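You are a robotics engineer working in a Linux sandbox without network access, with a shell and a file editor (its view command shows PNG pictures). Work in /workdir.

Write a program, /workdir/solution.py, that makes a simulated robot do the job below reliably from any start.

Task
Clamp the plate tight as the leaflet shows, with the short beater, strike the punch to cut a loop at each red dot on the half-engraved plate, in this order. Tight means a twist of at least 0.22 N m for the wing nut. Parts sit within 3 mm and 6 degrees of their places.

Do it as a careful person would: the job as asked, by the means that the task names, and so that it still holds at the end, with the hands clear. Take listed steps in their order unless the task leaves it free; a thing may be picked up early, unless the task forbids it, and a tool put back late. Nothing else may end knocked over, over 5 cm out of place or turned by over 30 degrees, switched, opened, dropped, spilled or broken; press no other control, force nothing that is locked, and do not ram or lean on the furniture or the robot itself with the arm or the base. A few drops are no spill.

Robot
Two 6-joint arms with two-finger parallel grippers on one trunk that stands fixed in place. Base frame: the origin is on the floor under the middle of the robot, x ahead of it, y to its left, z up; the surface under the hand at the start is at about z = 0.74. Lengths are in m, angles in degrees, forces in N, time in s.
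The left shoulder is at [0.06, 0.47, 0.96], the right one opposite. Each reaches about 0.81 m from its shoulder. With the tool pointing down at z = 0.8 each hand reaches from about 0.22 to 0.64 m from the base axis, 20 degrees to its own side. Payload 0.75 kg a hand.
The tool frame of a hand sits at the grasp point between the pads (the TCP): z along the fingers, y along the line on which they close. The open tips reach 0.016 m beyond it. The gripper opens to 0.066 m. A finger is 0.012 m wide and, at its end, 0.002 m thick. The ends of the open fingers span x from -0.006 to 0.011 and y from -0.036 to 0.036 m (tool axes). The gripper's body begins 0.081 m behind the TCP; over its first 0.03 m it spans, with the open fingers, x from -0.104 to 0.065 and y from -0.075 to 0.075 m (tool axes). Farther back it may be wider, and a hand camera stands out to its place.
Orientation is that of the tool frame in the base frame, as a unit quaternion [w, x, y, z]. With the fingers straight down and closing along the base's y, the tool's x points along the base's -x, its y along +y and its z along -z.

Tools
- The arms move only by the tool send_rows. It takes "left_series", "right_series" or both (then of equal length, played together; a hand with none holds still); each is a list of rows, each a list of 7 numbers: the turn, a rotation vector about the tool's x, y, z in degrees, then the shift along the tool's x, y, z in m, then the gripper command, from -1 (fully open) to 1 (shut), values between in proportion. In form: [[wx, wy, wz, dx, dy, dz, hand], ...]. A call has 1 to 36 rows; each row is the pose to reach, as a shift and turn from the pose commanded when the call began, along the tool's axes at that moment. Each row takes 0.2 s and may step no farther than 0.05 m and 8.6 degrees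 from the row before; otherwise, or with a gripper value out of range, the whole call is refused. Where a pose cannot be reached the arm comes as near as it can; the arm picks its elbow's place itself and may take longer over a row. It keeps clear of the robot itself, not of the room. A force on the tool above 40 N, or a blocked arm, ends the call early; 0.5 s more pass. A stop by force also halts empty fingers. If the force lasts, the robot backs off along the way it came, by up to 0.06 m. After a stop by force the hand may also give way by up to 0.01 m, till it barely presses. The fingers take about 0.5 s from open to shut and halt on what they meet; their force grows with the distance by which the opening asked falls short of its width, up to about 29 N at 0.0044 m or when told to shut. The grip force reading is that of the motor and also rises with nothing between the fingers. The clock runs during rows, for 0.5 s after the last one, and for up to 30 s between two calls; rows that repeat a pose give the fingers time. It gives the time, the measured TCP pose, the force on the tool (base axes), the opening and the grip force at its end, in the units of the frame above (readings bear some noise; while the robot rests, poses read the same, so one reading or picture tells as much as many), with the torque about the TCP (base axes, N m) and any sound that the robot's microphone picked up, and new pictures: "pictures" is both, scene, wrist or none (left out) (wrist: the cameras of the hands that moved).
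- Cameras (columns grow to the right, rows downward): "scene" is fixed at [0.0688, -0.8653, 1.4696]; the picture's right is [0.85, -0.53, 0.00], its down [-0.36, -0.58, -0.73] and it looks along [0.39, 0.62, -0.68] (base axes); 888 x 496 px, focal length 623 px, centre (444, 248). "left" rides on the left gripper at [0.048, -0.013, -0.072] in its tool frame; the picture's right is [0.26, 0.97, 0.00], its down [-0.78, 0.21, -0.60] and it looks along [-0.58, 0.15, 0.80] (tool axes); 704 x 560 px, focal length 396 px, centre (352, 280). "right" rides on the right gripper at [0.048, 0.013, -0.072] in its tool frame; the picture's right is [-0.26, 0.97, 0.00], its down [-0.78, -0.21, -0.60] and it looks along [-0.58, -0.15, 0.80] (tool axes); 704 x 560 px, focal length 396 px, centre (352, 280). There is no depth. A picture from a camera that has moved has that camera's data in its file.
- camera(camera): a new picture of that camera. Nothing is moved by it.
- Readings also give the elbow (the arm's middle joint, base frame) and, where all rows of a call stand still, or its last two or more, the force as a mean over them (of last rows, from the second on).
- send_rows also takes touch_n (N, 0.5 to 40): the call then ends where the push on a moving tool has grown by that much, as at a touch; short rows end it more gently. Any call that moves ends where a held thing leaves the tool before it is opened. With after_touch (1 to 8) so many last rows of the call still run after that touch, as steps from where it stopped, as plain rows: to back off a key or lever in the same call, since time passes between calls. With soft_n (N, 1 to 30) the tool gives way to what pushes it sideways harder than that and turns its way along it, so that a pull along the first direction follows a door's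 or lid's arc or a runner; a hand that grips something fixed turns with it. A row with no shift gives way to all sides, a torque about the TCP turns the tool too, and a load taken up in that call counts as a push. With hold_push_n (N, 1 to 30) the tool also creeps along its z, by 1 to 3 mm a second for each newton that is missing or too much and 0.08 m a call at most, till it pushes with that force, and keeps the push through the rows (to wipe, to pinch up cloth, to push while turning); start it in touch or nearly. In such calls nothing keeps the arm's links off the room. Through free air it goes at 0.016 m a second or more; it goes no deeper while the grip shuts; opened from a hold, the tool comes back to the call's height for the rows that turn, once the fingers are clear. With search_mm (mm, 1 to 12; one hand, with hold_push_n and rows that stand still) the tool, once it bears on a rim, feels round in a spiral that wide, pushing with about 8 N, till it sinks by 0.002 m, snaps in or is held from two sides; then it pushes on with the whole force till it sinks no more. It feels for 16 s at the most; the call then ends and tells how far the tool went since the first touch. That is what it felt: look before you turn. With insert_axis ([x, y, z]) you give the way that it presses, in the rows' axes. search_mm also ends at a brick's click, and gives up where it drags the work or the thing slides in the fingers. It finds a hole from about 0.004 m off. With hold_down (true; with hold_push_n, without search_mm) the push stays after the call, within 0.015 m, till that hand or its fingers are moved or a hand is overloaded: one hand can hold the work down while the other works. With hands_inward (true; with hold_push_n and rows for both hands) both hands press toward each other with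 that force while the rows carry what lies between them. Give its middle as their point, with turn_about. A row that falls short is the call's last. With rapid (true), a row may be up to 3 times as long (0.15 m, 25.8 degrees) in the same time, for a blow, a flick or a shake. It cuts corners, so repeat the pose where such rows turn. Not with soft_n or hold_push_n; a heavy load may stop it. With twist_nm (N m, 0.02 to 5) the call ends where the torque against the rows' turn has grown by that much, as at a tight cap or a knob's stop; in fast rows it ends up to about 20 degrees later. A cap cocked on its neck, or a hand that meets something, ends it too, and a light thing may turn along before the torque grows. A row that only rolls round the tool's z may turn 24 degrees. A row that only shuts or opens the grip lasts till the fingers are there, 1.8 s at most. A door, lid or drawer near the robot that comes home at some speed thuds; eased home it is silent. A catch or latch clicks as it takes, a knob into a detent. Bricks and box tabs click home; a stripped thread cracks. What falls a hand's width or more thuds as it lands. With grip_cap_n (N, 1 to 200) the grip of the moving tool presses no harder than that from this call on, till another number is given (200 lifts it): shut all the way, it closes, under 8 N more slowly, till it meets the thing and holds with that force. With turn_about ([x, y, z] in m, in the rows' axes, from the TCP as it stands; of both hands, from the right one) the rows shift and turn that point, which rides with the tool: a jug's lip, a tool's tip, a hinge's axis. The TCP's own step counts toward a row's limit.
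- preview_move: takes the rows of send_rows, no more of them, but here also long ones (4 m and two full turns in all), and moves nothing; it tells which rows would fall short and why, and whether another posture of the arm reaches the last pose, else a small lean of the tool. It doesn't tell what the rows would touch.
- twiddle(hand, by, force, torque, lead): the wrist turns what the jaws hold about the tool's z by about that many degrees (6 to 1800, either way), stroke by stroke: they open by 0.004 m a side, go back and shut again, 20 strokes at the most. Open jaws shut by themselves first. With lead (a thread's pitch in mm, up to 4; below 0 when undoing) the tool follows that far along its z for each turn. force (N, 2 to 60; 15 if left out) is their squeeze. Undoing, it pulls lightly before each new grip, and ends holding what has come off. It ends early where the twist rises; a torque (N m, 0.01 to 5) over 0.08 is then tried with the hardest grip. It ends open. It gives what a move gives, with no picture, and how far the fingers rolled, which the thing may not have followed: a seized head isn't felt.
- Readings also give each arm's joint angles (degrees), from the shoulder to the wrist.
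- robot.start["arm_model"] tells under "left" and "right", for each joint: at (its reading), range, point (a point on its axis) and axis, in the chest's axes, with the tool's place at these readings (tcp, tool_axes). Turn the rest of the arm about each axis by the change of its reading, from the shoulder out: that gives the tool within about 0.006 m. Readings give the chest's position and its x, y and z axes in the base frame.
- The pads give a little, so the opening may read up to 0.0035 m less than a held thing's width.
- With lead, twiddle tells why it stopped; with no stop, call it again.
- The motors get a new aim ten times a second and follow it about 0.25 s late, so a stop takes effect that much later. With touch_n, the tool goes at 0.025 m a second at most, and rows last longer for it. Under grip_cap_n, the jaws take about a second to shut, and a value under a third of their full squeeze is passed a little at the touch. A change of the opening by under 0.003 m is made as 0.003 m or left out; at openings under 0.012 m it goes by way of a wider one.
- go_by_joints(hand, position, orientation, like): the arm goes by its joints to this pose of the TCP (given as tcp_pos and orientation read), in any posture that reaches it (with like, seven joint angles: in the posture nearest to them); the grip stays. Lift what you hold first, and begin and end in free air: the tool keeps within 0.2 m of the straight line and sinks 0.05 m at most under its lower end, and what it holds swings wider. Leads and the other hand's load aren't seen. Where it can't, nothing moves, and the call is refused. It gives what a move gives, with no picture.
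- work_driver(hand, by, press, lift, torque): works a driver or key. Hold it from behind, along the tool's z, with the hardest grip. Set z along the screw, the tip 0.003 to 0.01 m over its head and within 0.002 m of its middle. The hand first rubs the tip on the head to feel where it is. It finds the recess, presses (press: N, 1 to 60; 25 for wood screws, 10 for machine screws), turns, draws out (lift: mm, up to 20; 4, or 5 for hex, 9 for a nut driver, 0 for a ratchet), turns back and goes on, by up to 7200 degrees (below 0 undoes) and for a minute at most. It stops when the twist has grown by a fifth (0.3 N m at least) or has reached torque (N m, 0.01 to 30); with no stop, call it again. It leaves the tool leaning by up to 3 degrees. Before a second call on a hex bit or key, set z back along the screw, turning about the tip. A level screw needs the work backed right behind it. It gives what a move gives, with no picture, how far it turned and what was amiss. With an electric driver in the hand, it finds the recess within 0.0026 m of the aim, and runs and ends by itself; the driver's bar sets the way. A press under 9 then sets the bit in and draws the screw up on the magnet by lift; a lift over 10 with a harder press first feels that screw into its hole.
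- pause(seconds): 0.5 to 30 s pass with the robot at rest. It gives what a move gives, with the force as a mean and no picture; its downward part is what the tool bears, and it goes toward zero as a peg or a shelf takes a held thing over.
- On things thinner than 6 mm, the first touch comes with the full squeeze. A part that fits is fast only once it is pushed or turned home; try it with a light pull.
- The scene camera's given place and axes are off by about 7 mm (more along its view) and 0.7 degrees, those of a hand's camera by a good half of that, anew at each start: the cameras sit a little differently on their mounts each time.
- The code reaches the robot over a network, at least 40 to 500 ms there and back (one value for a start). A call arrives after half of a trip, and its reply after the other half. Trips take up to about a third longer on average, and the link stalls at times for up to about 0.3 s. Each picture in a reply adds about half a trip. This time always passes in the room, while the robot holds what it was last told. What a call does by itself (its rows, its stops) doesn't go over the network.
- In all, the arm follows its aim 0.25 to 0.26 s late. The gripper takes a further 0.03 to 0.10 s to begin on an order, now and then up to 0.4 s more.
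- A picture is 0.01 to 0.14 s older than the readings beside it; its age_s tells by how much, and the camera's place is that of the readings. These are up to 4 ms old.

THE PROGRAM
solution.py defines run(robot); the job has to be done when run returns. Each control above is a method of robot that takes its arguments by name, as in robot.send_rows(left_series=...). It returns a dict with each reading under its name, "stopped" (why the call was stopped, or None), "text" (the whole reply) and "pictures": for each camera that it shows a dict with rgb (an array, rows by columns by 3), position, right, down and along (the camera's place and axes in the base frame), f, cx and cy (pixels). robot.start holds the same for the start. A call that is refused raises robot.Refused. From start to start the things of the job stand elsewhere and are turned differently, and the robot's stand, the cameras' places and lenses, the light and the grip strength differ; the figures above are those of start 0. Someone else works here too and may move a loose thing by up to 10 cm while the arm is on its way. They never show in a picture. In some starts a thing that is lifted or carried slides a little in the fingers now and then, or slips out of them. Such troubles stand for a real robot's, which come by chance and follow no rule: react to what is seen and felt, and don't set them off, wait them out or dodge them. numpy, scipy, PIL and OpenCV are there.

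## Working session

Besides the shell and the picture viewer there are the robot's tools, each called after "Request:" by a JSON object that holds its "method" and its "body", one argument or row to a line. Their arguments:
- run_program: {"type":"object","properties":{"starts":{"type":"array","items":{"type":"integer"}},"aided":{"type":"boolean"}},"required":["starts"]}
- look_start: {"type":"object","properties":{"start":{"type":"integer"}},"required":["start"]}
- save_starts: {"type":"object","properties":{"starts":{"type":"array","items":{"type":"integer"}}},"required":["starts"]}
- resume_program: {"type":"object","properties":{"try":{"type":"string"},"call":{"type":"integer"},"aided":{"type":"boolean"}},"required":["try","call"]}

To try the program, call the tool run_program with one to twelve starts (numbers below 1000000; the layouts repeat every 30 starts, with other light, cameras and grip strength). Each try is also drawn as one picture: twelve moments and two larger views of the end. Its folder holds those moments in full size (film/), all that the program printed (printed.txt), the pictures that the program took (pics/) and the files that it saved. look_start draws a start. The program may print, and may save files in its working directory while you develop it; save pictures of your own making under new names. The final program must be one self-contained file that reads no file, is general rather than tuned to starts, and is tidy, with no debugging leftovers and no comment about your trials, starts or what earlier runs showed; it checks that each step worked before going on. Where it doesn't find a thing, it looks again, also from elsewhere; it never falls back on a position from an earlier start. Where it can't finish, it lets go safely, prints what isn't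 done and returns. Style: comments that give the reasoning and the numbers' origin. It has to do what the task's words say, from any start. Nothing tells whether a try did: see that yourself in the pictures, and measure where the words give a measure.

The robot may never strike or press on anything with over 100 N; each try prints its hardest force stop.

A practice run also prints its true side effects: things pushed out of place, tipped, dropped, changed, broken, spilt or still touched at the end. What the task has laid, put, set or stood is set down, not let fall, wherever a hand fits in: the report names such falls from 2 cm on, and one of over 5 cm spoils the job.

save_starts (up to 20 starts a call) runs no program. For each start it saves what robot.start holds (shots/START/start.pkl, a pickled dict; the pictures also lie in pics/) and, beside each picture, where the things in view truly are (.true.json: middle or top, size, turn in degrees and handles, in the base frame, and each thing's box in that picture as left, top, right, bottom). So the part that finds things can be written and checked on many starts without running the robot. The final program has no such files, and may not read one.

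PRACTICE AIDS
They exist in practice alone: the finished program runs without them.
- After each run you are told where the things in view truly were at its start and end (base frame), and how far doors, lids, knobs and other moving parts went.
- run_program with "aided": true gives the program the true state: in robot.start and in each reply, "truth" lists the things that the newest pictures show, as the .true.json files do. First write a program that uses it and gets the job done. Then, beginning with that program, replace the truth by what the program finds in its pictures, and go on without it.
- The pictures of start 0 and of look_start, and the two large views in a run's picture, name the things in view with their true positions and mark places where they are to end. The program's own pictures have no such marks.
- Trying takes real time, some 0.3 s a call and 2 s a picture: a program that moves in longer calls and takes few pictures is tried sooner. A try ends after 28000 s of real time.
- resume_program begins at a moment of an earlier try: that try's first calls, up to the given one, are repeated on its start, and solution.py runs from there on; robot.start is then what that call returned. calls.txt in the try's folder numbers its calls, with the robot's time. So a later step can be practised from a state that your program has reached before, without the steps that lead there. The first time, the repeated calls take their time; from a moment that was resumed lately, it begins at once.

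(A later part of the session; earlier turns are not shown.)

```bash
cd /workdir; cat src/65_places.py src/70_shop.py src/75_handle.py
```

```text
# ----------------------------------------------------------------------------------------------
# The clamp as the leaflet shows it, in the block's frame and in the leaflet's order. Of three
# like parts the far one comes first, while the hand can still lean over the near places.
# ----------------------------------------------------------------------------------------------

class Place:
    """Where a part belongs. `entry`: how many mm over that it meets the rim or stud that guides it;
    nothing guides the plate."""

    def __init__(self, name, station, radius, height, entry):
        self.name, self.entry = name, entry * MM
        self.pose = turn(2, station) @ shift(radius * MM, 0, height * MM)
        self.thing = None

    def choices(self):
        """The poses in which the part may be brought, and what each costs."""
        if self.name == "nut":
            return self.pose @ turn(2, np.arange(0, 180, 7.5)), None
        if self.name == "post":
            # The far one is reached only with the stud between the fingers and the hand close over
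            # the plate's rim. Half way in it is guided enough to be let go.
            rises, spins = np.repeat([0, 2.5, 5], 3), np.tile([0, 2.5, 5], 3)
            return self.pose @ shift(0, 0, rises * MM) @ turn(2, spins), rises / 8
        return self.pose, None

    def met_by(self, pose):
        """Whether a part at this pose is in place, by two thirds of the 3 mm and 6 degrees allowed."""
        off = inv(self.pose) @ pose
        period = {"plate": 360, "strap": 180}.get(self.name)
        slanted = min(angle_between(off[:3, 2], [EZ, -EZ]))
        dbg("met", self.name, pos(off) * 1e3, slanted, heading(off[:3, 0]))
        if self.name == "nut":                  # it hangs loosely on its stud as yet
            return np.linalg.norm(pos(off)) < 4 * MM and slanted < 10
        # Heights are seen less well from above; a part that rests on a rim is at least 4.7 mm too high.
        return (np.linalg.norm(pos(off)[:2]) < 2.2 * MM and pos(off)[2] < 3 * MM and slanted < 4
                and not (period and abs(wrap(heading(off[:3, 0]), period)) > 4))


STRAP_TOP, NUT_LOOSE = 52, 59.3                 # mm; a nut slides down its stud that far by itself


def leaflet_places():
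    return ([Place("anvil", 0, 0, 0, 5.3), Place("ring", 0, 0, 0, 4.7), Place("plate", 0, 0, 12, 0)]
            + [Place("post", a, SOCKET_CIRCLE, 0, SOCKET_HEIGHT) for a in STATIONS]
            + [Place("strap", a, STUD_CIRCLE, 40, STUD_HEIGHT - 40) for a in STATIONS]
            + [Place("nut", a, STUD_CIRCLE, NUT_LOOSE + 1, STUD_HEIGHT - NUT_LOOSE - 1) for a in STATIONS])


# ----------------------------------------------------------------------------------------------
# The workplace: what stands where, and safe ways between postures
# ----------------------------------------------------------------------------------------------

PARKED = np.array([0, -25, 115, 0, 80, 0.0])    # folded back, high over the arm's own side
# Swing of the hand from the way it reaches, pitch, lean and distance of the views of the block.
CALIBRATION_VIEWS = [(-20, -5, 0, 0.4), (-58, 5, 10, 0.29), (68, -10, -20, 0.25), (-12, 15, -10, 0.21),
                     (-95, -15, 15, 0.23)]
# Middles of the views of the table (y towards the arm's own side); they overlap by half.
SWEEP = [(0.66, 0.14), (0.68, 0.33), (0.62, 0.52), (0.42, 0.54), (0.42, 0.38), (0.4, 0.2)]


class Thing:
    def __init__(self, name, shape, pose):
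        self.name, self.shape, self.pose = name, shape, pose
        self.placed = False

    @property
    def middle(self):
        return apply(self.pose, self.shape.middle[None])[0]


def hand_skin(arm, opening):
    """Points on a hand and on what it holds, in the tool's frame."""
    load = [arm.hold.load] if arm.hold else []
    return np.concatenate([BODY_SKIN, finger_points(opening)[::3], *load])


class Shop:
    def __init__(self, robot):
        self.arms = {side: Arm(robot, side) for side in SIDES}
        self.calibration = Calibration(self.arms)
        self.things = []
        self.waiting, self.in_the_way = None, []    # an arm that stays over the block, and its shapes
        self.rng = np.random.default_rng(0)

    @property
    def block(self):
        return self.calibration.block

    def standing(self, *without):
        block = [] if self.block is None else [(BLOCK, self.block)]
        without += tuple(arm.hold.thing for arm in self.arms.values() if arm.hold)
        return block + [(t.shape, t.pose) for t in self.things if t not in without]

    def named(self, name):
        return [thing for thing in self.things if thing.name == name]

    def in_stand(self, punch):
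        held = any(arm.hold and arm.hold.thing is punch for arm in self.arms.values())
        return not held and np.linalg.norm(pos(punch.pose) - pos(self.named("stand")[0].pose)) < 0.02

    def terrain(self, *without):
        return Terrain(self.standing(*without) + self.in_the_way)

    def solids(self, near, *without, block=True):
        """What may hide something near a point from a hand camera."""
        return [(solid, T) for shape, T in self.standing(*without)[not block:] for solid in shape.solids
                if np.linalg.norm(apply(T, shape.middle[None])[0] - near) < shape.radius + 0.25]

    def park(self, arm):
        if abs(arm.q - PARKED).max() > 5:
            self.travel(arm, PARKED)

    def end_waiting(self):
        """Frees the arm that stays over the block, once the other is out of its way."""
        for arm in self.arms.values():
            if self.waiting not in (None, arm):
                self.park(arm)
        self.waiting, self.in_the_way = None, []

    def travel(self, arm, goal, terrain=None, margin=0.02):
        """Goes up, across and down to a posture, no higher than is needed to clear everything."""
        for other in self.arms.values():
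            if other not in (arm, self.waiting) and abs(goal - PARKED).max() > 5:
                self.park(other)
        terrain, skin = terrain or self.terrain(), hand_skin(arm, arm.opening)
        start, end = arm.tool, fk(arm.side, goal)
        best, best_gap = None, -np.inf
        for height in TABLE + np.array([0, 0.08, 0.11, 0.14, 0.17, 0.21, 0.26, 0.32]):
            up, down = (shift(max(height - T[2, 3], 0) * EZ) @ T for T in (start, end))
            first = arm.line(start, up, 0.04) if height > start[2, 3] else [arm.q]
            last = [goal]
            for k in range(int(np.ceil((down[2, 3] - end[2, 3]) / 0.04))):
                last.insert(0, posture(arm.side, shift(min(0.04 * k + 0.04, height - end[2, 3]) * EZ) @ end, last[0]))
            across = fk(arm.side, np.linspace(first[-1], last[0], 40))
            gap = terrain.gap(terrain.wide, across, skin).min()
            if gap > best_gap:
                best, best_gap = first + last, gap
            if gap > margin:
                break
        if best_gap < 0:
            raise Failed("there is no clear way for the arm")
        arm.follow(best, 0.03 if arm.hold else 0.044)

    # -- looking about --

    def peek(self, arm, target, distance, swing=0.0, pitch=-15, lean=0.0):
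        """A view of a point from some distance, with the hand swung round by so many degrees."""
        outward = unit((target - SHOULDER[arm.side]) * [1, 1, 0])
        T = viewpoint(arm, target, distance, heading(outward) + swing, pitch, lean)
        terrain, skin = self.terrain(), hand_skin(arm, MAX_OPENING)
        # What is too far for a view from above is looked at more and more from the side.
        for tip in range(0, 70, 3):
            tipped = about(target, twist(np.r_[0, 0, 0, np.radians(tip) * np.cross(outward, EZ)])) @ T
            if joint_room(ik(arm.side, tipped)) > 3 and terrain.gap(terrain.wide, tipped[None], skin)[0] > 0.03:
                self.travel(arm, ik(arm.side, tipped), terrain)
                return [arm.look()]
        return []

    def calibrate(self, arm):
        """Looks at the block from postures that differ in every joint, till five views agree."""
        views, sighted, side = [], 0, np.sign(-SHOULDER[arm.side][1])
        for k, (swing, pitch, lean, distance) in enumerate(2 * CALIBRATION_VIEWS):
            known = self.block is not None
            target = pos(self.block) if known else np.array([0.47, 0, BLOCK_TOP])
            for view in self.peek(arm, target, distance + 0.01 * k, side * (swing + 4 * k), pitch, side * lean):
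                views.append(view)
                fit = spot_block(view, target if known else None)
                if fit:
                    self.calibration.add(view, fit)
                    sighted += 1
            if sighted >= 5 or (sighted == 4 and k >= 4):
                break
        if sighted < 3:
            raise Failed(f"the {arm.side} camera does not find the block")
        mount = spot_fingers(views)
        if mount:
            self.calibration.mounts[arm.side] = mount
            self.calibration.solve()
        return views

    def sweep(self, arm, swing=0.0):
        """Views that cover an arm's half of the table; shut fingers hide less of them."""
        arm.open_to(0)
        side = np.sign(SHOULDER[arm.side][1])
        return [view for x, y in SWEEP for view in self.peek(arm, np.array([x, side * y, TABLE]), 0.34, swing)]

    def nearest_arm(self, point):
        return self.arms["left" if point[1] > 0 else "right"]

    def find(self, name, count, views, near=None):
        """Poses of things not yet known. Doubtful ones get a closer look, missing ones a wider search."""
        for attempt in range(6):
            close = near is not None and attempt < 3
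            area = worktop(self.block)
            if close:
                area = np.clip([near[:2] - 0.16, near[:2] + 0.16], *area)
            fits = search(views, name, self.standing(), count, area)
            doubtful = [fit for fit in fits if fit.match < (0.48 if attempt else 0.6)]
            dbg("find", name, attempt, [round(f.match, 2) for f in fits])
            if len(fits) == count and not doubtful:
                return [fit.pose for fit in fits]
            swing = (70, -70, 0)[attempt % 3]
            for fit in doubtful:
                views += self.peek(self.nearest_arm(pos(fit.pose)), pos(fit.pose), 0.2, swing, 0)
            if close:
                views += self.peek(self.nearest_arm(near), near, 0.33, swing)
            elif len(fits) < count or attempt % 2:
                for arm in self.arms.values():
                    views += self.sweep(arm, swing)
        raise Failed(f"a {name} was not found")

    def survey(self):
        """Calibrates both arms and finds everything on the table."""
        for arm in self.arms.values():
            arm.sync(PARKED)
        views = []
        for arm in reversed(self.arms.values()):
            own = self.calibrate(arm)
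            own += self.sweep(arm)
            arm.table_colour = table_colour(own, self.block)
            views += own
        for view in views:
            view.locate()
        leaflet = spot_leaflet(views, self.block)
        if leaflet is not None:
            self.things.append(Thing("leaflet", LEAFLET, leaflet))
        for name, look in LOOKS.items():
            self.things += [Thing(name, look.shape, T) for T in self.find(name, look.count, views)]
            if name == "stand":
                self.things.append(Thing("punch", PUNCH, self.things[-1].pose @ shift(0, 0, PUNCH_IN_STAND)))

    def find_again(self, thing):
        """Looks for a thing that was moved or has slipped away, first round where it was."""
        near, arm = thing.middle, self.nearest_arm(thing.middle)
        gone = [thing] + [t for t in self.named("punch") if thing.name == "stand" and self.in_stand(t)]
        self.things = [t for t in self.things if t not in gone]
        arm.open_to(0)
        try:
            before, thing.pose = thing.pose, self.find(thing.name, 1, self.peek(arm, near, 0.33), near)[0]
            for punch in gone[1:]:
                punch.pose = shift(pos(thing.pose) - pos(before)) @ punch.pose
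        finally:
            self.things += gone


# ----------------------------------------------------------------------------------------------
# Taking and putting. The hand's camera sees both the part and its place, so what is corrected
# is the gap between the two, in which the arm's own errors cancel.
# ----------------------------------------------------------------------------------------------

def imagined(arm, tool, opening):
    """The view that a hand's camera would have from a tool pose; only its geometry is of use."""
    view = copy.copy(arm.view)
    view.tool, view.camera, view.opening = tool, tool @ arm.mount, opening
    return view


def lookout(shop, arm, thing, tool, terrain):
    """A posture a little back from and over a tool pose, with a good view of a thing."""
    best, best_score = None, -np.inf
    opening = arm.opening if arm.hold else MAX_OPENING
    skin = hand_skin(arm, opening)
    others, top = shop.solids(thing.middle, thing), apply(thing.pose, thing.shape.corners)[:, 2].max()
    # A hand that lies nearly level with its camera underneath has to bow to see the table.
    for bow in (0, 25, 45):
        for back, up in itertools.product((0, 0.025, 0.05, 0.08), (0.02, 0.04, 0.07, 0.1, 0.13)):
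            q = posture(arm.side, shift(up * EZ) @ tool @ shift(0, 0, -back) @ turn(1, bow), ik(arm.side, tool))
            T = fk(arm.side, q)
            # The hand stays above the thing's top, in case it has been moved under it.
            if terrain.gap(terrain.wide, T[None], skin)[0] > 4 * MM and apply(T, skin)[:, 2].min() > top + 3 * MM:
                view = imagined(arm, T, opening)
                points = apply(thing.pose, outline(view, thing.shape, thing.pose, 12)[0])
                score = (view.inside(view.project(points), 15) & ~view.hidden(points, others)).mean() - 2 * (back + up)
                if score > best_score:
                    best, best_score = q, score
        if best_score > 0.4:
            break
    if best is None:
        raise Failed(f"there is no room to look at the {thing.name}")
    return best


def refit(shop, views, thing, stray=6, reaches=(22, 14, 8, 5, 3, 3)):
    """Fits a thing that stands on a level top to new views of it."""
    spin = 0.01 if thing.name in ("anvil", "ring", "post", "stand", "punch") else stray
    lean = 3 if thing.name == "punch" else 0.5  # it has that much play in its stand
    return fit_shape(views, thing.shape, thing.pose, freedom([stray, stray, 1.5], [lean, lean, spin]),
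                     reaches, shop.solids(thing.middle, thing))


class Hold:
    """A thing in a hand. `grip` is the tool's pose in the thing's frame."""

    def __init__(self, shop, arm, thing, kind, grip):
        self.shop, self.arm, self.thing, self.kind, self.grip = shop, arm, thing, kind, grip
        self.skin = np.concatenate([cover(solid, 8 * MM) for solid in thing.shape.solids])
        self.origin = thing.pose                # where it was taken

    @property
    def pose(self):
        return self.arm.tool @ inv(self.grip)

    @property
    def load(self):
        """Points of the thing in the tool's frame."""
        return apply(inv(self.grip), self.skin)

    @property
    def firm(self):
        """Whether the thing still keeps the fingers apart; the pads give by up to 3.5 mm."""
        return self.arm.opening > self.kind.width * 0.6 - 2 * MM

    def check(self):
        if not self.firm:
            raise Lost(f"the {self.thing.name} is not in the hand")

    def measure(self, view):
        """Sees how the thing sits in the fingers: it can slide along the pads and pivot between them."""
        self.check()
        guess = view.tool @ inv(self.grip)
        # The fit turns the thing about its own origin, so the pivot between the pads is moved there.
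        A = np.eye(6)
        A[:3, 3:] = np.cross(np.eye(3), pos(view.tool) - pos(guess)).T * -1
        prior = freedom(*self.kind.play, view.tool)
        fits = []
        for pivot, slide in [(0, 0)] + [(a, 0) for a in (-4, 4, -8, 8, -12, 12, -17, 17, -22, 22)] + [(0, 5), (0, 10)]:
            start = shift(-slide * MM * EZ) @ view.tool @ turn(1, pivot) @ inv(self.grip)
            fits.append(fit_shape([view], self.kind.held_shape, start, A.T @ prior @ A, (24, 16, 10, 6, 4, 3, 3)))
            if fits[-1].match > 0.65:
                break
        # Only a clearly better fit is believed over the one that stays near the last grip.
        fit = max(fits, key=lambda fit: fit.match + 0.15 * (fit is fits[0]))
        if fit.match > 0.45:
            self.grip = inv(fit.pose) @ view.tool
        return fit

    def carry(self, pose):
        """Takes the thing to a pose in free air."""
        goal = posture(self.arm.side, pose @ self.grip, self.arm.q, pos(inv(self.grip)))
        self.shop.travel(self.arm, goal)
        self.check()

    def line_up(self, pose, height, tolerance=0.6 * MM):
        return self.arm.line_up(pose @ self.grip, height, pos(inv(self.grip)), tolerance)

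    def above(self, pose):
        """How far the thing is over a pose, where the fingers hold it."""
        return self.arm.tool[2, 3] - (pose @ self.grip)[2, 3]

    def release(self, rise=0.04):
        arm = self.arm
        self.thing.pose = self.pose
        arm.load = 0.0
        arm.relax()
        arm.set_grip(self.kind.loose)
        arm.hold = None
        arm.rise(rise)


def take(shop, thing, move, lift=0.03, views=()):
    """Takes a thing as planned, after a last look at it. If that upsets the plan, it gives None."""
    arm, kind, terrain = shop.arms[move.side], move.kind, shop.terrain()
    tool = move.start @ move.grip
    arm.open_to(MAX_OPENING)
    shop.travel(arm, lookout(shop, arm, thing, tool, terrain), terrain)
    view = arm.look()
    fit = refit(shop, [view, *views], thing)
    dbg("take", thing, view, fit)
    if fit.match < 0.45:
        raise Moved(thing)
    change = fit.pose @ inv(thing.pose)
    thing.pose = change @ move.start
    if np.linalg.norm(pos(change @ tool) - pos(tool)) > 7 * MM or abs(heading(change[:3, 0])) > 8:
        return None
    tool = change @ tool
    above = shift(0.03 * EZ) @ tool
    arm.open_to(kind.wide)
    hover = arm.dipped(posture(arm.side, tool, arm.q), -7 * MM)
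    arm.follow(arm.line(arm.tool, above) + arm.line(above, fk(arm.side, hover)), 0.012)
    arm.descend(arm.line_up(tool, 7 * MM, tolerance=1.2 * MM))
    dbg("at", untwist(arm.tool @ inv(tool))[3:] * 57, (pos(arm.tool) - pos(tool)) * 1e3)
    arm.set_grip(0)
    arm.hold = Hold(shop, arm, thing, kind, inv(thing.pose) @ arm.tool)
    dbg("width", arm.opening)
    arm.hold.check()
    arm.load = kind.mass
    arm.rise(lift, 0.01)
    arm.hold.check()
    return arm.hold


def set_down(hold, pose, settle=np.eye(4)):
    """Puts a thing down on a level top; `settle` is how it will move once it is let go."""
    arm, thing = hold.arm, hold.thing
    hold.carry(shift(0.02 * EZ) @ pose)
    if hold.kind.exact:
        view = arm.look()
        fit = hold.measure(view)
        dbg("held", hold.thing, view, fit)
    arm.descend(hold.line_up(pose, 8 * MM, 3 * MM), 2.5 * MM)
    dbg("down", hold.above(pose) * 1e3)
    hold.release()
    thing.pose = shift((pos(thing.pose) - pos(pose)) * [1, 1, 0]) @ settle @ pose
    if not hold.kind.exact:
        hold.shop.find_again(thing)


def align(hold, goal, entry):
    """Brings a thing just over its place (block frame) by sight. Gives that place as this arm sees it,
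    and the posture in which the thing enters it."""
    shop, arm, thing = hold.shop, hold.arm, hold.thing
    site, spread = shop.block, inv(freedom([2.5] * 3, [0.5] * 3))
    hold.carry(shift((entry + 0.03) * EZ) @ site @ goal)
    for k in range(4):
        view = arm.look()
        held = hold.measure(view)
        others = shop.solids(hold.pose[:3, 3], thing, block=False) + [(s, hold.pose) for s in thing.shape.solids]
        fit = fit_shape([view], BLOCK_CLOSE, site, inv(spread), (12, 8, 5, 3, 3), others)
        if fit.match > 0.45:
            site, spread = fit.pose, inv(fit.information)
        spread = spread + inv(freedom([0.4] * 3, [0.1] * 3))
        before = arm.q
        landing = hold.line_up(shift(max(entry - MM, 0) * EZ) @ site @ goal, (7 if entry else 11) * MM)
        dbg("align", thing, view, held, fit, pos(inv(shop.block) @ site) * 1e3, pos(inv(hold.grip)) * 1e3)
        if k and abs(arm.q - before).max() < 0.6:
            break
    return site @ goal, landing


def press_to(hold, seat, depth):
    """Pushes a thing down till it is no more than `depth` over its seat, feeling round if it catches."""
    for radius in (1.5, 2.5, 3.5, 4.5):
        dbg("press", hold.above(seat) * 1e3, depth * 1e3, hold.arm.force, (pos(hold.pose) - pos(seat))[:2] * 1e3)
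        if hold.above(seat) < depth:
            return True
        hold.arm.stir(radius * MM)
    return hold.above(seat) < depth


def insert(hold, goal, entry):
    """Puts a thing into its place; `entry` is the height over that at which it could catch on a rim."""
    arm = hold.arm
    for attempt in range(4):
        seat, landing = align(hold, goal, entry)
        # 5 mm of overtravel press with 5 to 15 N, depending on the arm's reach.
        arm.descend(landing, np.clip(entry, 2.5 * MM, 5 * MM))
        entered = not entry or press_to(hold, seat, max(entry - 2.8 * MM, 2.2 * MM))
        while entry and entered and hold.above(seat) > 1.2 * MM:
            before = hold.above(seat)
            down = min(before + 3 * MM, 8 * MM)
            arm.drive(arm.q, arm.line(arm.tool, shift(0, 0, -down) @ arm.tool, 0.004), 0.003)
            entered = press_to(hold, seat, max(before - 2 * MM, 2.8 * MM))
            if before < 3.5 * MM:
                break
        if entered:
            dbg("seat", hold.above(seat) * 1e3, arm.force)
            return hold.release()
        arm.rise(entry + 0.01 - hold.above(seat), 0.006)
    raise Failed(f"the {hold.thing.name} does not go into its place")


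def inspect(shop, arm, thing, play):
    """Sees how a thing sits on the block, by fitting both to the same views; gives its pose there.

    `play`: mm by which its place lets it stray sideways.
    """
    arm.open_to(MAX_OPENING)
    pose, seen = thing.pose, 0
    prior = freedom([play, play, 3], [3, 3, 5 if LOOKS[thing.name].period else 0.01])
    for swing in (None, 0, 60, -60):
        for view in [arm.look()] if swing is None else shop.peek(arm, thing.middle, 0.2, swing, 10):
            site = fit_shape([view], BLOCK_CLOSE, shop.block, freedom([2] * 3, [0.4] * 3), (10, 7, 5, 3, 3),
                             shop.solids(thing.middle, block=False))
            error = site.pose @ inv(shop.block) if site.match > 0.4 else np.eye(4)
            fit = fit_shape([view], thing.shape, error @ pose, prior, (14, 9, 6, 4, 3, 3), shop.solids(thing.middle, thing))
            spread = np.sqrt(np.diag(inv(fit.information)))
            dbg("inspect", thing, view, fit, site, spread * ([1e3] * 3 + [57] * 3))
            if fit.match > 0.45:
                pose, prior, seen = inv(error) @ fit.pose, fit.information, seen + 1
                if spread[:3].max() < 1.1 * MM and spread[5] < np.radians(2):
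                    thing.pose = pose
                    return inv(shop.block) @ pose
    if seen < 2:
        raise Lost(f"the {thing.name} is not seen in its place")
    thing.pose = pose
    return inv(shop.block) @ pose
```

```bash
cd /workdir; cat src/78_build.py src/80_screw.py src/90_run.py src/dev_r.py src/dev_util.py
```

```text
# ----------------------------------------------------------------------------------------------
# Putting the clamp together
# ----------------------------------------------------------------------------------------------

def get_clear(shop, trouble):
    """After a stop or a slip: lifts the hands that are down at work. Gives the things that are missing."""
    note("trouble:", trouble)
    dbg("TROUBLE", trouble)
    dropped = [trouble.thing] if isinstance(trouble, Moved) else []
    for arm in shop.arms.values():
        with contextlib.suppress(Lost, Stopped):
            arm.send([arm.command] * 3)         # the fingers get time to shut on nothing
        if arm.hold and not arm.hold.firm:
            dropped.append(arm.hold.thing)
            arm.hold.thing.pose = arm.hold.pose
            arm.hold, arm.load = None, 0.0
            dbg("dropped", dropped[-1], arm.look(), pos(dropped[-1].pose), tru(shop, arm, dropped[-1].name))
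        if arm.tool[2, 3] < TABLE + 0.2 and arm is not shop.waiting:
            with contextlib.suppress(Lost, Stopped):
                arm.rise(0.04)
    return dropped


def recover(shop, thing, trouble):
    """Gets back to empty hands, and to knowing where a thing is."""
    for attempt in range(3):
        get_clear(shop, trouble)
        try:
            for arm in shop.arms.values():
                if arm.hold:
                    return set_down(arm.hold, arm.hold.origin)
            return shop.find_again(thing)
        except (Lost, Stopped) as again:
            trouble = again
    raise Failed(f"trouble with a {thing.name}: {trouble}")


def start_station(shop, thing, terrain):
    kind = KINDS[thing.name]
    return Station(kind, thing.pose, terrain, (kind.width, kind.wide))


def fetch(shop, thing):
    """Brings a part that is too far or too cramped for a square grip to an easier spot."""
    move = plan_fetch(KINDS[thing.name], thing.pose, shop.terrain(thing), shop.terrain(), shop.block, shop.rng)
    if move is None:
        return False
    dbg("fetch", thing, move.side, move.cost, pos(move.start), pos(move.end))
    hold = take(shop, thing, move)
    if hold:
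        set_down(hold, move.end, move.settle)
    return True


def fetch_early(shop, places):
    """Fetches the parts that the finished clamp would shut off, while the block is still bare."""
    clamp = [(KINDS[place.name].shape, shop.block @ place.pose) for place in places]
    for thing in [t for t in shop.things if t.name in ("post", "strap", "nut")]:
        for attempt in range(3):
            if start_station(shop, thing, Terrain(shop.standing(thing) + clamp)).least < 3:
                break
            try:
                if not fetch(shop, thing):
                    break
            except (Lost, Stopped) as trouble:
                recover(shop, thing, trouble)


def goal_station(shop, place, thing):
    kind, (poses, slack) = KINDS[place.name], place.choices()
    for aim in (1, 0):                          # parts are put by sight, and may brush a stud if need be
        goal = Station(kind, shop.block @ poses, Terrain(shop.standing(thing), aim), (kind.width, kind.loose), slack)
        if np.isfinite(goal.least):
            return goal
    raise Failed(f"no hand reaches the place of a {place.name}")


def fit_part(shop, place):
    """Brings a part into its place and sees that it sits there."""
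    kind = KINDS[place.name]
    spare = [t for t in shop.things if t.name == place.name and not t.placed]
    goal = goal_station(shop, place, spare[0])
    starts = [start_station(shop, t, shop.terrain(t)) for t in spare]
    thing = spare[np.argmin([min(Move(kind, start, goal).cost, start.least + 10) for start in starts])]
    for attempt in range(14):
        try:
            terrain = shop.terrain(thing)
            start = start_station(shop, thing, terrain)
            move = np.isfinite(start.least) and plan_move(kind, start, goal_station(shop, place, thing), terrain, shop.block, shop.rng)
            if not move:
                if not fetch(shop, thing):
                    raise Failed(f"no hand can take a {thing.name}")
                continue
            dbg("plan", thing, move.side, move.settle is None, move.cost, move.total, move.searched,
                int(angle_between((move.start @ move.grip)[:3, 2], -EZ)), int(angle_between((move.end @ move.grip)[:3, 2], -EZ)))
            hold = take(shop, thing, move)
            if hold and move.settle is not None:
                set_down(hold, move.end, move.settle)
            elif hold:
                end = inv(shop.block) @ move.end
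                insert(hold, end, place.entry + place.pose[2, 3] - end[2, 3])
                thing.pose = shift(0, 0, place.pose[2, 3] - end[2, 3]) @ move.end
                if place.met_by(inspect(shop, hold.arm, thing, 0.8 if place.entry else 3)):
                    place.thing, thing.placed = thing, True
                    return
        except (Lost, Stopped) as trouble:
            recover(shop, thing, trouble)
    raise Failed(f"a {place.name} does not stay in its place")


# ----------------------------------------------------------------------------------------------
# Turning the wing nuts. No hand can stand upright over the far stud, so none is turned in a
# grip: the half-open fingers are set down between the wings and rolled like a fork, which drives
# the nut even from a slant, as a universal joint does.
# ----------------------------------------------------------------------------------------------

FORK_OPENING, FORK_HEIGHT = 27 * MM, 13.5 * MM  # clear of the hub, and well within the wings' span
RUN_DOWN = 2130                                 # degrees from where a nut hangs to where it meets the strap
STIFFNESS = 0.014                               # N m for each degree beyond that, at the most
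# Readings of the twist. Up to 0.2 N m of it is friction in the wrist and between fork and wings,
# and a slanted fork passes on 0.8 of the rest or more; so TIGHT leaves the nut 0.28 N m at least.
SNUG, TIGHT = 0.3, 0.55
# Of a stroke's 224 degrees the first 44 take up the slack, so it ends as it began, half a turn on.
STROKE = 112
ROLL = np.array([0, 0, 0, 0, 0, 1.0])


class Fork:
    """Works one nut. `turned` counts the degrees that it may have gone at the most; `borne` is the
    highest twist read on it so far."""

    def __init__(self, shop, nut):
        self.shop, self.nut, self.turned, self.borne = shop, nut, 0.0, 0.0
        self.stud = pos(nut.pose)[:2]
        terrain, ways = shop.terrain(), []
        for side, slant in itertools.product(SIDES, range(0, 46, 2)):
            self.axes = pointing(heading(pos(nut.pose) - SHOULDER[side]), slant)
            room = joint_room(ik(side, shift(0, 0, [0, 0.04]) @ self.pose(0))).min()
            if room > 2 and terrain.gap(terrain.wide, self.pose(np.arange(-125, 126, 10)), BODY_SKIN).min() > 0:
                ways.append((slant / 25 + np.exp(-room / 8), side, slant, self.axes))
        if not ways:
            raise Failed("no hand reaches a nut to turn it")
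        _, side, slant, self.axes = min(ways)
        self.arm = shop.arms[side]
        # So high that the lower finger tip passes 7 mm over the wings.
        self.lift = NUT.corners[:, 2].max() - FORK_HEIGHT + FORK_OPENING / 2 * np.sin(np.radians(slant)) + 7 * MM
        dbg("fork", side, slant)

    @property
    def foot(self):
        return self.shop.block[2, 3] + np.interp(self.turned, [0, RUN_DOWN], [NUT_LOOSE, STRAP_TOP]) * MM

    def pose(self, roll):
        return shift(*self.stud, self.foot + FORK_HEIGHT) @ self.axes @ turn(2, roll) @ shift(0, 0, -TIP)

    def miss(self):
        return pos((self.arm.tool - self.pose(0)) @ shift(TIP * EZ))

    def roll_to(self, roll, **options):
        goal = self.arm.aim + ROLL * (roll - self.arm.aim[5])
        for _ in range(4):
            # The robot takes a nut that both fingers press on for a held thing, and stops as they part.
            with contextlib.suppress(Lost):
                return self.arm.ease([goal], 0.055, hold=0, **options)

    def sight(self):
        """Sees where the nut is for this arm and how its wings stand; gives its height over the strap."""
        shop, arm, nut = self.shop, self.arm, self.nut
        terrain, others = shop.terrain(), shop.solids(nut.middle, nut)
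        guess = shift(*pos(nut.pose)[:2], self.foot) @ turn(2, heading(nut.pose[:3, 0]))
        arm.open_to(MAX_OPENING)
        for roll in (0, -60, 60):
            shop.travel(arm, lookout(shop, arm, nut, self.pose(roll), terrain), terrain)
            view = arm.look()
            fit = max((fit_shape([view], NUT, guess @ turn(2, a), freedom([2.5] * 3, [1, 1, 15]),
                                 (22, 14, 8, 5, 3, 3), others) for a in range(0, 180, 30)), key=lambda fit: fit.match)
            dbg("see", nut, view, fit, pos(inv(shop.block) @ fit.pose) * 1e3, heading(fit.pose[:3, 0]))
            if fit.match > 0.5:
                self.stud = pos(fit.pose)[:2]
                nut.pose = shift(pos(guess)) @ turn(2, heading(fit.pose[:3, 0]))
                return fit.pose[2, 3] - shop.block[2, 3] - STRAP_TOP * MM
        raise Failed("a nut is not seen on its stud")

    def enter(self):
        """Comes down midway between the wings."""
        arm, rolls = self.arm, np.arange(-125, 55, 3.0)
        self.sight()
        roll = rolls[np.argmin(abs(self.pose(rolls)[:, :3, 1] @ self.nut.pose[:3, 0]))]
        arm.open_to(FORK_OPENING)
        self.shop.travel(arm, arm.dipped(ik(arm.side, self.pose(roll)), -self.lift), margin=0)
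        arm.descend(arm.line_up(self.pose(roll), self.lift, TIP * EZ, MM), speed=0.008)
        self.down, self.level = arm.aim * (1 - ROLL), self.foot

    def swing_back(self):
        """Lifts out, rolls back and comes down again, as much lower as the nut has gone."""
        arm = self.arm
        if -arm.twist > SNUG / 2:
            self.roll_to(STROKE - 15)
        down = arm.dipped(self.down, self.level - self.foot)
        ups = [arm.dipped(down, -k * self.lift) for k in (0, 0.3, 0.65, 1, 1)]
        arm.ease([q + ROLL * (STROKE - 15) for q in ups] + [q - ROLL * STROKE for q in ups[::-1]], 0.055)

    def stroke(self, twist):
        """Rolls to the stroke's end, or till the reading has reached `twist`; tells whether it has."""
        arm, start = self.arm, self.arm.aim[5]
        if self.turned + STROKE - start < RUN_DOWN:
            self.roll_to(STROKE, twist_nm=TIGHT)
        log = []
        while arm.aim[5] < STROKE - 1 and -arm.twist < twist:
            # A nut that already bears a twist gives that at once when the slack is taken up.
            step = (twist - max(abs(arm.twist), self.borne)) / STIFFNESS
            self.roll_to(min(arm.aim[5] + max(step, 6), STROKE))
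            self.borne = max(self.borne, -arm.twist)
            log.append(-arm.twist)
        self.turned += max(arm.q[5] - start - (2 * STROKE - 180), 0)
        dbg("stroke", int(self.turned), int(start), int(arm.q[5]), self.miss() * 1e3, np.array(log))
        return -arm.twist >= twist

    def leave(self):
        self.roll_to(self.arm.q[5] - 20)
        with contextlib.suppress(Lost):
            self.arm.rise(self.lift + 0.01)

    def tighten(self, twist):
        """Turns the nut till it lies on the strap and takes this twist."""
        inside = False
        for _ in range(30):
            try:
                if not inside:
                    self.enter()
                # Fingers that stay high have come down on a wing.
                inside = self.miss()[2] < 8 * MM
                if not inside:
                    dbg("high", self.miss() * 1e3)
                    self.arm.rise(self.lift)
                elif not self.stroke(twist):
                    self.swing_back()
                else:
                    self.leave()
                    inside = False
                    # Seen from close by, a nut looks up to 2.5 mm higher than it is.
                    if self.turned > RUN_DOWN - 200 and self.sight() < 4 * MM:
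                        return
            except (Stopped, Lost) as trouble:
                note("trouble:", trouble)
                dbg("TROUBLE", trouble)
                self.leave()
                inside = False
        raise Failed("a nut does not get tight")


def tighten_clamp(shop, nuts):
    """All nuts are run down before any is tightened, so that the plate is not tipped."""
    forks = [Fork(shop, nut) for nut in nuts]
    for fork in forks[:-1]:
        fork.tighten(SNUG)
    for fork in forks[::-1]:
        fork.tighten(TIGHT)


# ----------------------------------------------------------------------------------------------
# The job
# ----------------------------------------------------------------------------------------------

def let_go(shop, chasing):
    """Puts back whatever the hands hold, and takes them out of the way."""
    with contextlib.suppress(Failed):
        shop.end_waiting()
    for arm in shop.arms.values():
        with contextlib.suppress(Failed):
            if arm.hold:
                if arm.hold.thing.name == "punch":
                    chasing.return_punch()
                else:
                    set_down(arm.hold, arm.hold.origin)
        with contextlib.suppress(Failed):
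            shop.park(arm)


def run(robot):
    shop, places, chasing = Shop(robot), leaflet_places(), None
    to_do = ["put the clamp together", "tighten the wing nuts", "cut the loops and put the tools back"]
    try:
        shop.survey()
        fetch_early(shop, places)
        for place in places:
            fit_part(shop, place)
        to_do.pop(0)
        tighten_clamp(shop, [place.thing for place in places if place.name == "nut"])
        to_do.pop(0)
        chasing = Chasing(shop)
        chasing.finish()
        to_do.pop(0)
    except (Failed, robot.Refused) as trouble:
        dbg("GIVE UP", trouble)
        note("giving up:", trouble)
    let_go(shop, chasing)
    note("not done: " + "; ".join(to_do) if to_do else "done")

import traceback
_run,_fit,_tight,_fe,_let=run,fit_part,tighten_clamp,fetch_early,let_go
def fetch_early(shop,p): save_state(shop,'cal'); _fe(shop,p); save_state(shop,'fetched')
def fit_part(shop,p):
    _fit(shop,p); save_state(shop,'p%d'%(sum(t.placed for t in shop.things)-1))
def tighten_clamp(shop,n): _tight(shop,n); save_state(shop,'tight')
def let_go(shop,c):
    save_state(shop,'last')
    if c and not c.uncut and not any(a.hold for a in shop.arms.values()):
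        L=shop.arms['left']; L.open_to(MAX_OPENING); dbg('end',*shop.peek(L,c.dots[1],.2))
    _let(shop,c)
def run(robot):
    try: _run(Counting(robot))
    except Exception: LOG(traceback.format_exc()); raise


import pickle
np.set_printoptions(linewidth=200, suppress=True, precision=2)
def draw(view, things, scale=1, crop=None, size=None):
    """things: list of (shape, T). returns BGR image"""
    im = np.clip(view.image, 0, 255).astype(np.uint8)[:, :, ::-1].copy()
    o = np.zeros(2)
    if crop is not None:
        c = view.project(np.asarray(crop[0], float)[None])[0]; w = int(crop[1] * view.f / np.linalg.norm(crop[0] - pos(view.camera)))
        o = np.clip(np.round(c - w), -5000, 5000); M = np.float32([[1, 0, -o[0]], [0, 1, -o[1]]]); im = cv2.warpAffine(im, M, (2 * w, 2 * w))
        scale = (size or 400) / (2 * w)
    im = cv2.resize(im, None, fx=scale, fy=scale, interpolation=cv2.INTER_CUBIC if scale > 1 else cv2.INTER_AREA)
    for shape, T in things:
        P, n, c = outline(view, shape, T, 4.0)
        if not len(P): continue
        W = apply(T, P); hid = view.hidden(W)
        for uv, h in zip(view.project(W), hid):
            x = ((uv - o + .5) * scale - .5) * 16
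            if abs(x).max() < 1e6: cv2.circle(im, (int(x[0]), int(x[1])), 14, (0, 0, 255) if h else (0, 255, 0), -1, cv2.LINE_AA, 4)
    return im
def mont(ims, cols, scale=1.0):
    ims = [cv2.resize(i, None, fx=scale, fy=scale, interpolation=cv2.INTER_AREA) for i in ims]
    h = max(i.shape[0] for i in ims); w = max(i.shape[1] for i in ims); rows = (len(ims) + cols - 1) // cols
    M = np.zeros((rows * h, cols * w, 3), np.uint8)
    for k, i in enumerate(ims): M[k // cols * h:k // cols * h + i.shape[0], k % cols * w:k % cols * w + i.shape[1]] = i
    return M
class FakeArm:
    pass
def pack(v):
    return dict(side=v.arm.side, motors=v.motors, opening=v.opening, rgb=v.rgb, f=v.f, c=v.centre, offsets=v.arm.offsets.copy(), mount=v.arm.mount.copy())
def unpack(d, cal=None):
    a = FakeArm(); a.side, a.motors, a.opening = d['side'], d['motors'], d['opening']
    a.offsets, a.mount = (d['offsets'], d['mount']) if cal is None else cal[d['side']]
    return View(a, dict(rgb=d['rgb'], f=d['f'], cx=d['c'][0] + .5, cy=d['c'][1] + .5))
_vinit = View.__init__
def _init(self, arm, picture):
    _vinit(self, arm, picture); self.rgb = picture['rgb']
View.__init__ = _init
NAMES={'round anvil':('anvil',ANVIL),'leather ring':('ring',RING),'half-engraved plate':('plate',PLATE),'heel post':('post',POST),'clamp strap':('strap',STRAP),'wing nut':('nut',NUT),'short beater':('beater',BEATER),'teal punch':('punch',PUNCH),'punch stand':('stand',STAND),'leaflet':('leaflet',LEAFLET)}
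def truth_pose(t):
    n,sh=NAMES[t['name']]
    return n,sh,shift(t['centre'])@turn(2,t['yaw']+(90 if n in('plate','leaflet') else 0))@turn(0,t['tilt'] if n!='punch' else 0)@shift(-sh.middle)
DBG={'n':0,'calls':0}
class Counting:
    def __init__(s,r): s.r=r
    def __getattr__(s,n):
        a=getattr(s.r,n)
        if n in('send_rows','go_by_joints','camera','pause','twiddle','preview_move'):
            def f(**k):
                DBG['calls']+=1; r=a(**k); DBG['t']=r.get('time_s',0) if isinstance(r,dict) else 0
                for l in r.get('text','').split('\n'):
                    if 'sound' in l.lower() or 'hear' in l.lower(): LOG('SOUND '+l)
                return r
            return f
        return a
def dbg(tag,*a):
    out=[tag]; view=None; th=None; things=[]
    for x in a:
        if isinstance(x,View): view=x
        elif isinstance(x,Thing): th=x; out.append(x.name)
        elif isinstance(x,tuple) and isinstance(x[-1],Fit): out.append('m%.2f/%d'%(x[1].match,x[1].count)); things.append((x[0],x[1].pose))
        elif isinstance(x,Fit):
            out.append('m%.2f/%d'%(x.match,x.count)); things.append((BLOCK if things or th is None else th.shape,x.pose))
            if len(things)==1 and th is not None and tag=='take': out.append(str(((pos(x.pose)-pos(th.pose))*1e3).round(1)))
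        elif isinstance(x,float): out.append('%.4g'%x)
        else: out.append(str(x))
    if view is not None:
        DBG['n']+=1; out.append('#%d'%DBG['n']); cv2.imwrite('d%03d.jpg'%DBG['n'],draw(view,things),[1,88])
    LOG(' '.join(out))
def LOG(s):
    with open('log.txt','a') as f: f.write('[%d %.0fs] %s\n'%(DBG['calls'],DBG.get('t',0),s))
def save_state(shop,name):
    rs=[(a,a.robot) for a in shop.arms.values()]
    for a,r in rs: a.robot=None
    import io
    pickle.dump((shop_state(shop),dict(DBG)),open('state_%s.pkl'%name,'wb'))
    for a,r in rs: a.robot=r
    LOG('STATE %s at call %d'%(name,DBG['calls']))
def shop_state(shop):
    arms={s:{k:v for k,v in a.__dict__.items() if k not in('view','reply','robot','hold')} for s,a in shop.arms.items()}
    for s,a in shop.arms.items(): arms[s]['held']=a.hold and (shop.things.index(a.hold.thing),a.hold.grip)
    c=shop.calibration
    return dict(arms=arms,views={s:pack(a.view) for s,a in shop.arms.items()},cal={k:v for k,v in c.__dict__.items() if k!='arms'},things=[(t.name,t.pose,t.placed) for t in shop.things])
SHAPES={n:s for n,s in NAMES.values()}
def load_state(robot,path):
    st,d=pickle.load(open(path,'rb')); DBG.update(d); shop=Shop.__new__(Shop); shop.arms={}
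    for s,v in st['arms'].items():
        a=Arm.__new__(Arm); a.__dict__.update(v); a.robot=robot; a.hold=None; a.view=unpack(st['views'][s]); a.view.arm=a; shop.arms[s]=a
    shop.calibration=Calibration(shop.arms); shop.calibration.__dict__.update(st['cal']); shop.rng=np.random.default_rng(0); shop.things=[]; shop.in_the_way=[]; shop.waiting=None
    for n,T,p in st['things']:
        t=Thing(n,SHAPES[n],T); t.placed=p; shop.things.append(t)
    for a in shop.arms.values():
        if getattr(a,'held',None): t=shop.things[a.held[0]]; a.hold=Hold(shop,a,t,KINDS[t.name],a.held[1])
    return shop
def dev_places(shop):
    places=leaflet_places()
    for p in places:
        for t in shop.things:
            if t.name==p.name and t.placed and np.linalg.norm(pos(shop.block@p.pose)-pos(t.pose))<.02: p.thing=t
    return places
def tru(shop,a,name,near=None):
    out=[]
    for t in a.reply.get('truth',[]):
        if NAMES.get(t['name'],[0])[0]==name and (near is None or np.linalg.norm(t['centre']-near)<.04):
            out.append('%s y%s t%s'%((apply(inv(shop.block),np.array([t['centre']]))[0]*1e3).round(1),t['yaw'],t['tilt']))
    return ' '.join(out)
```

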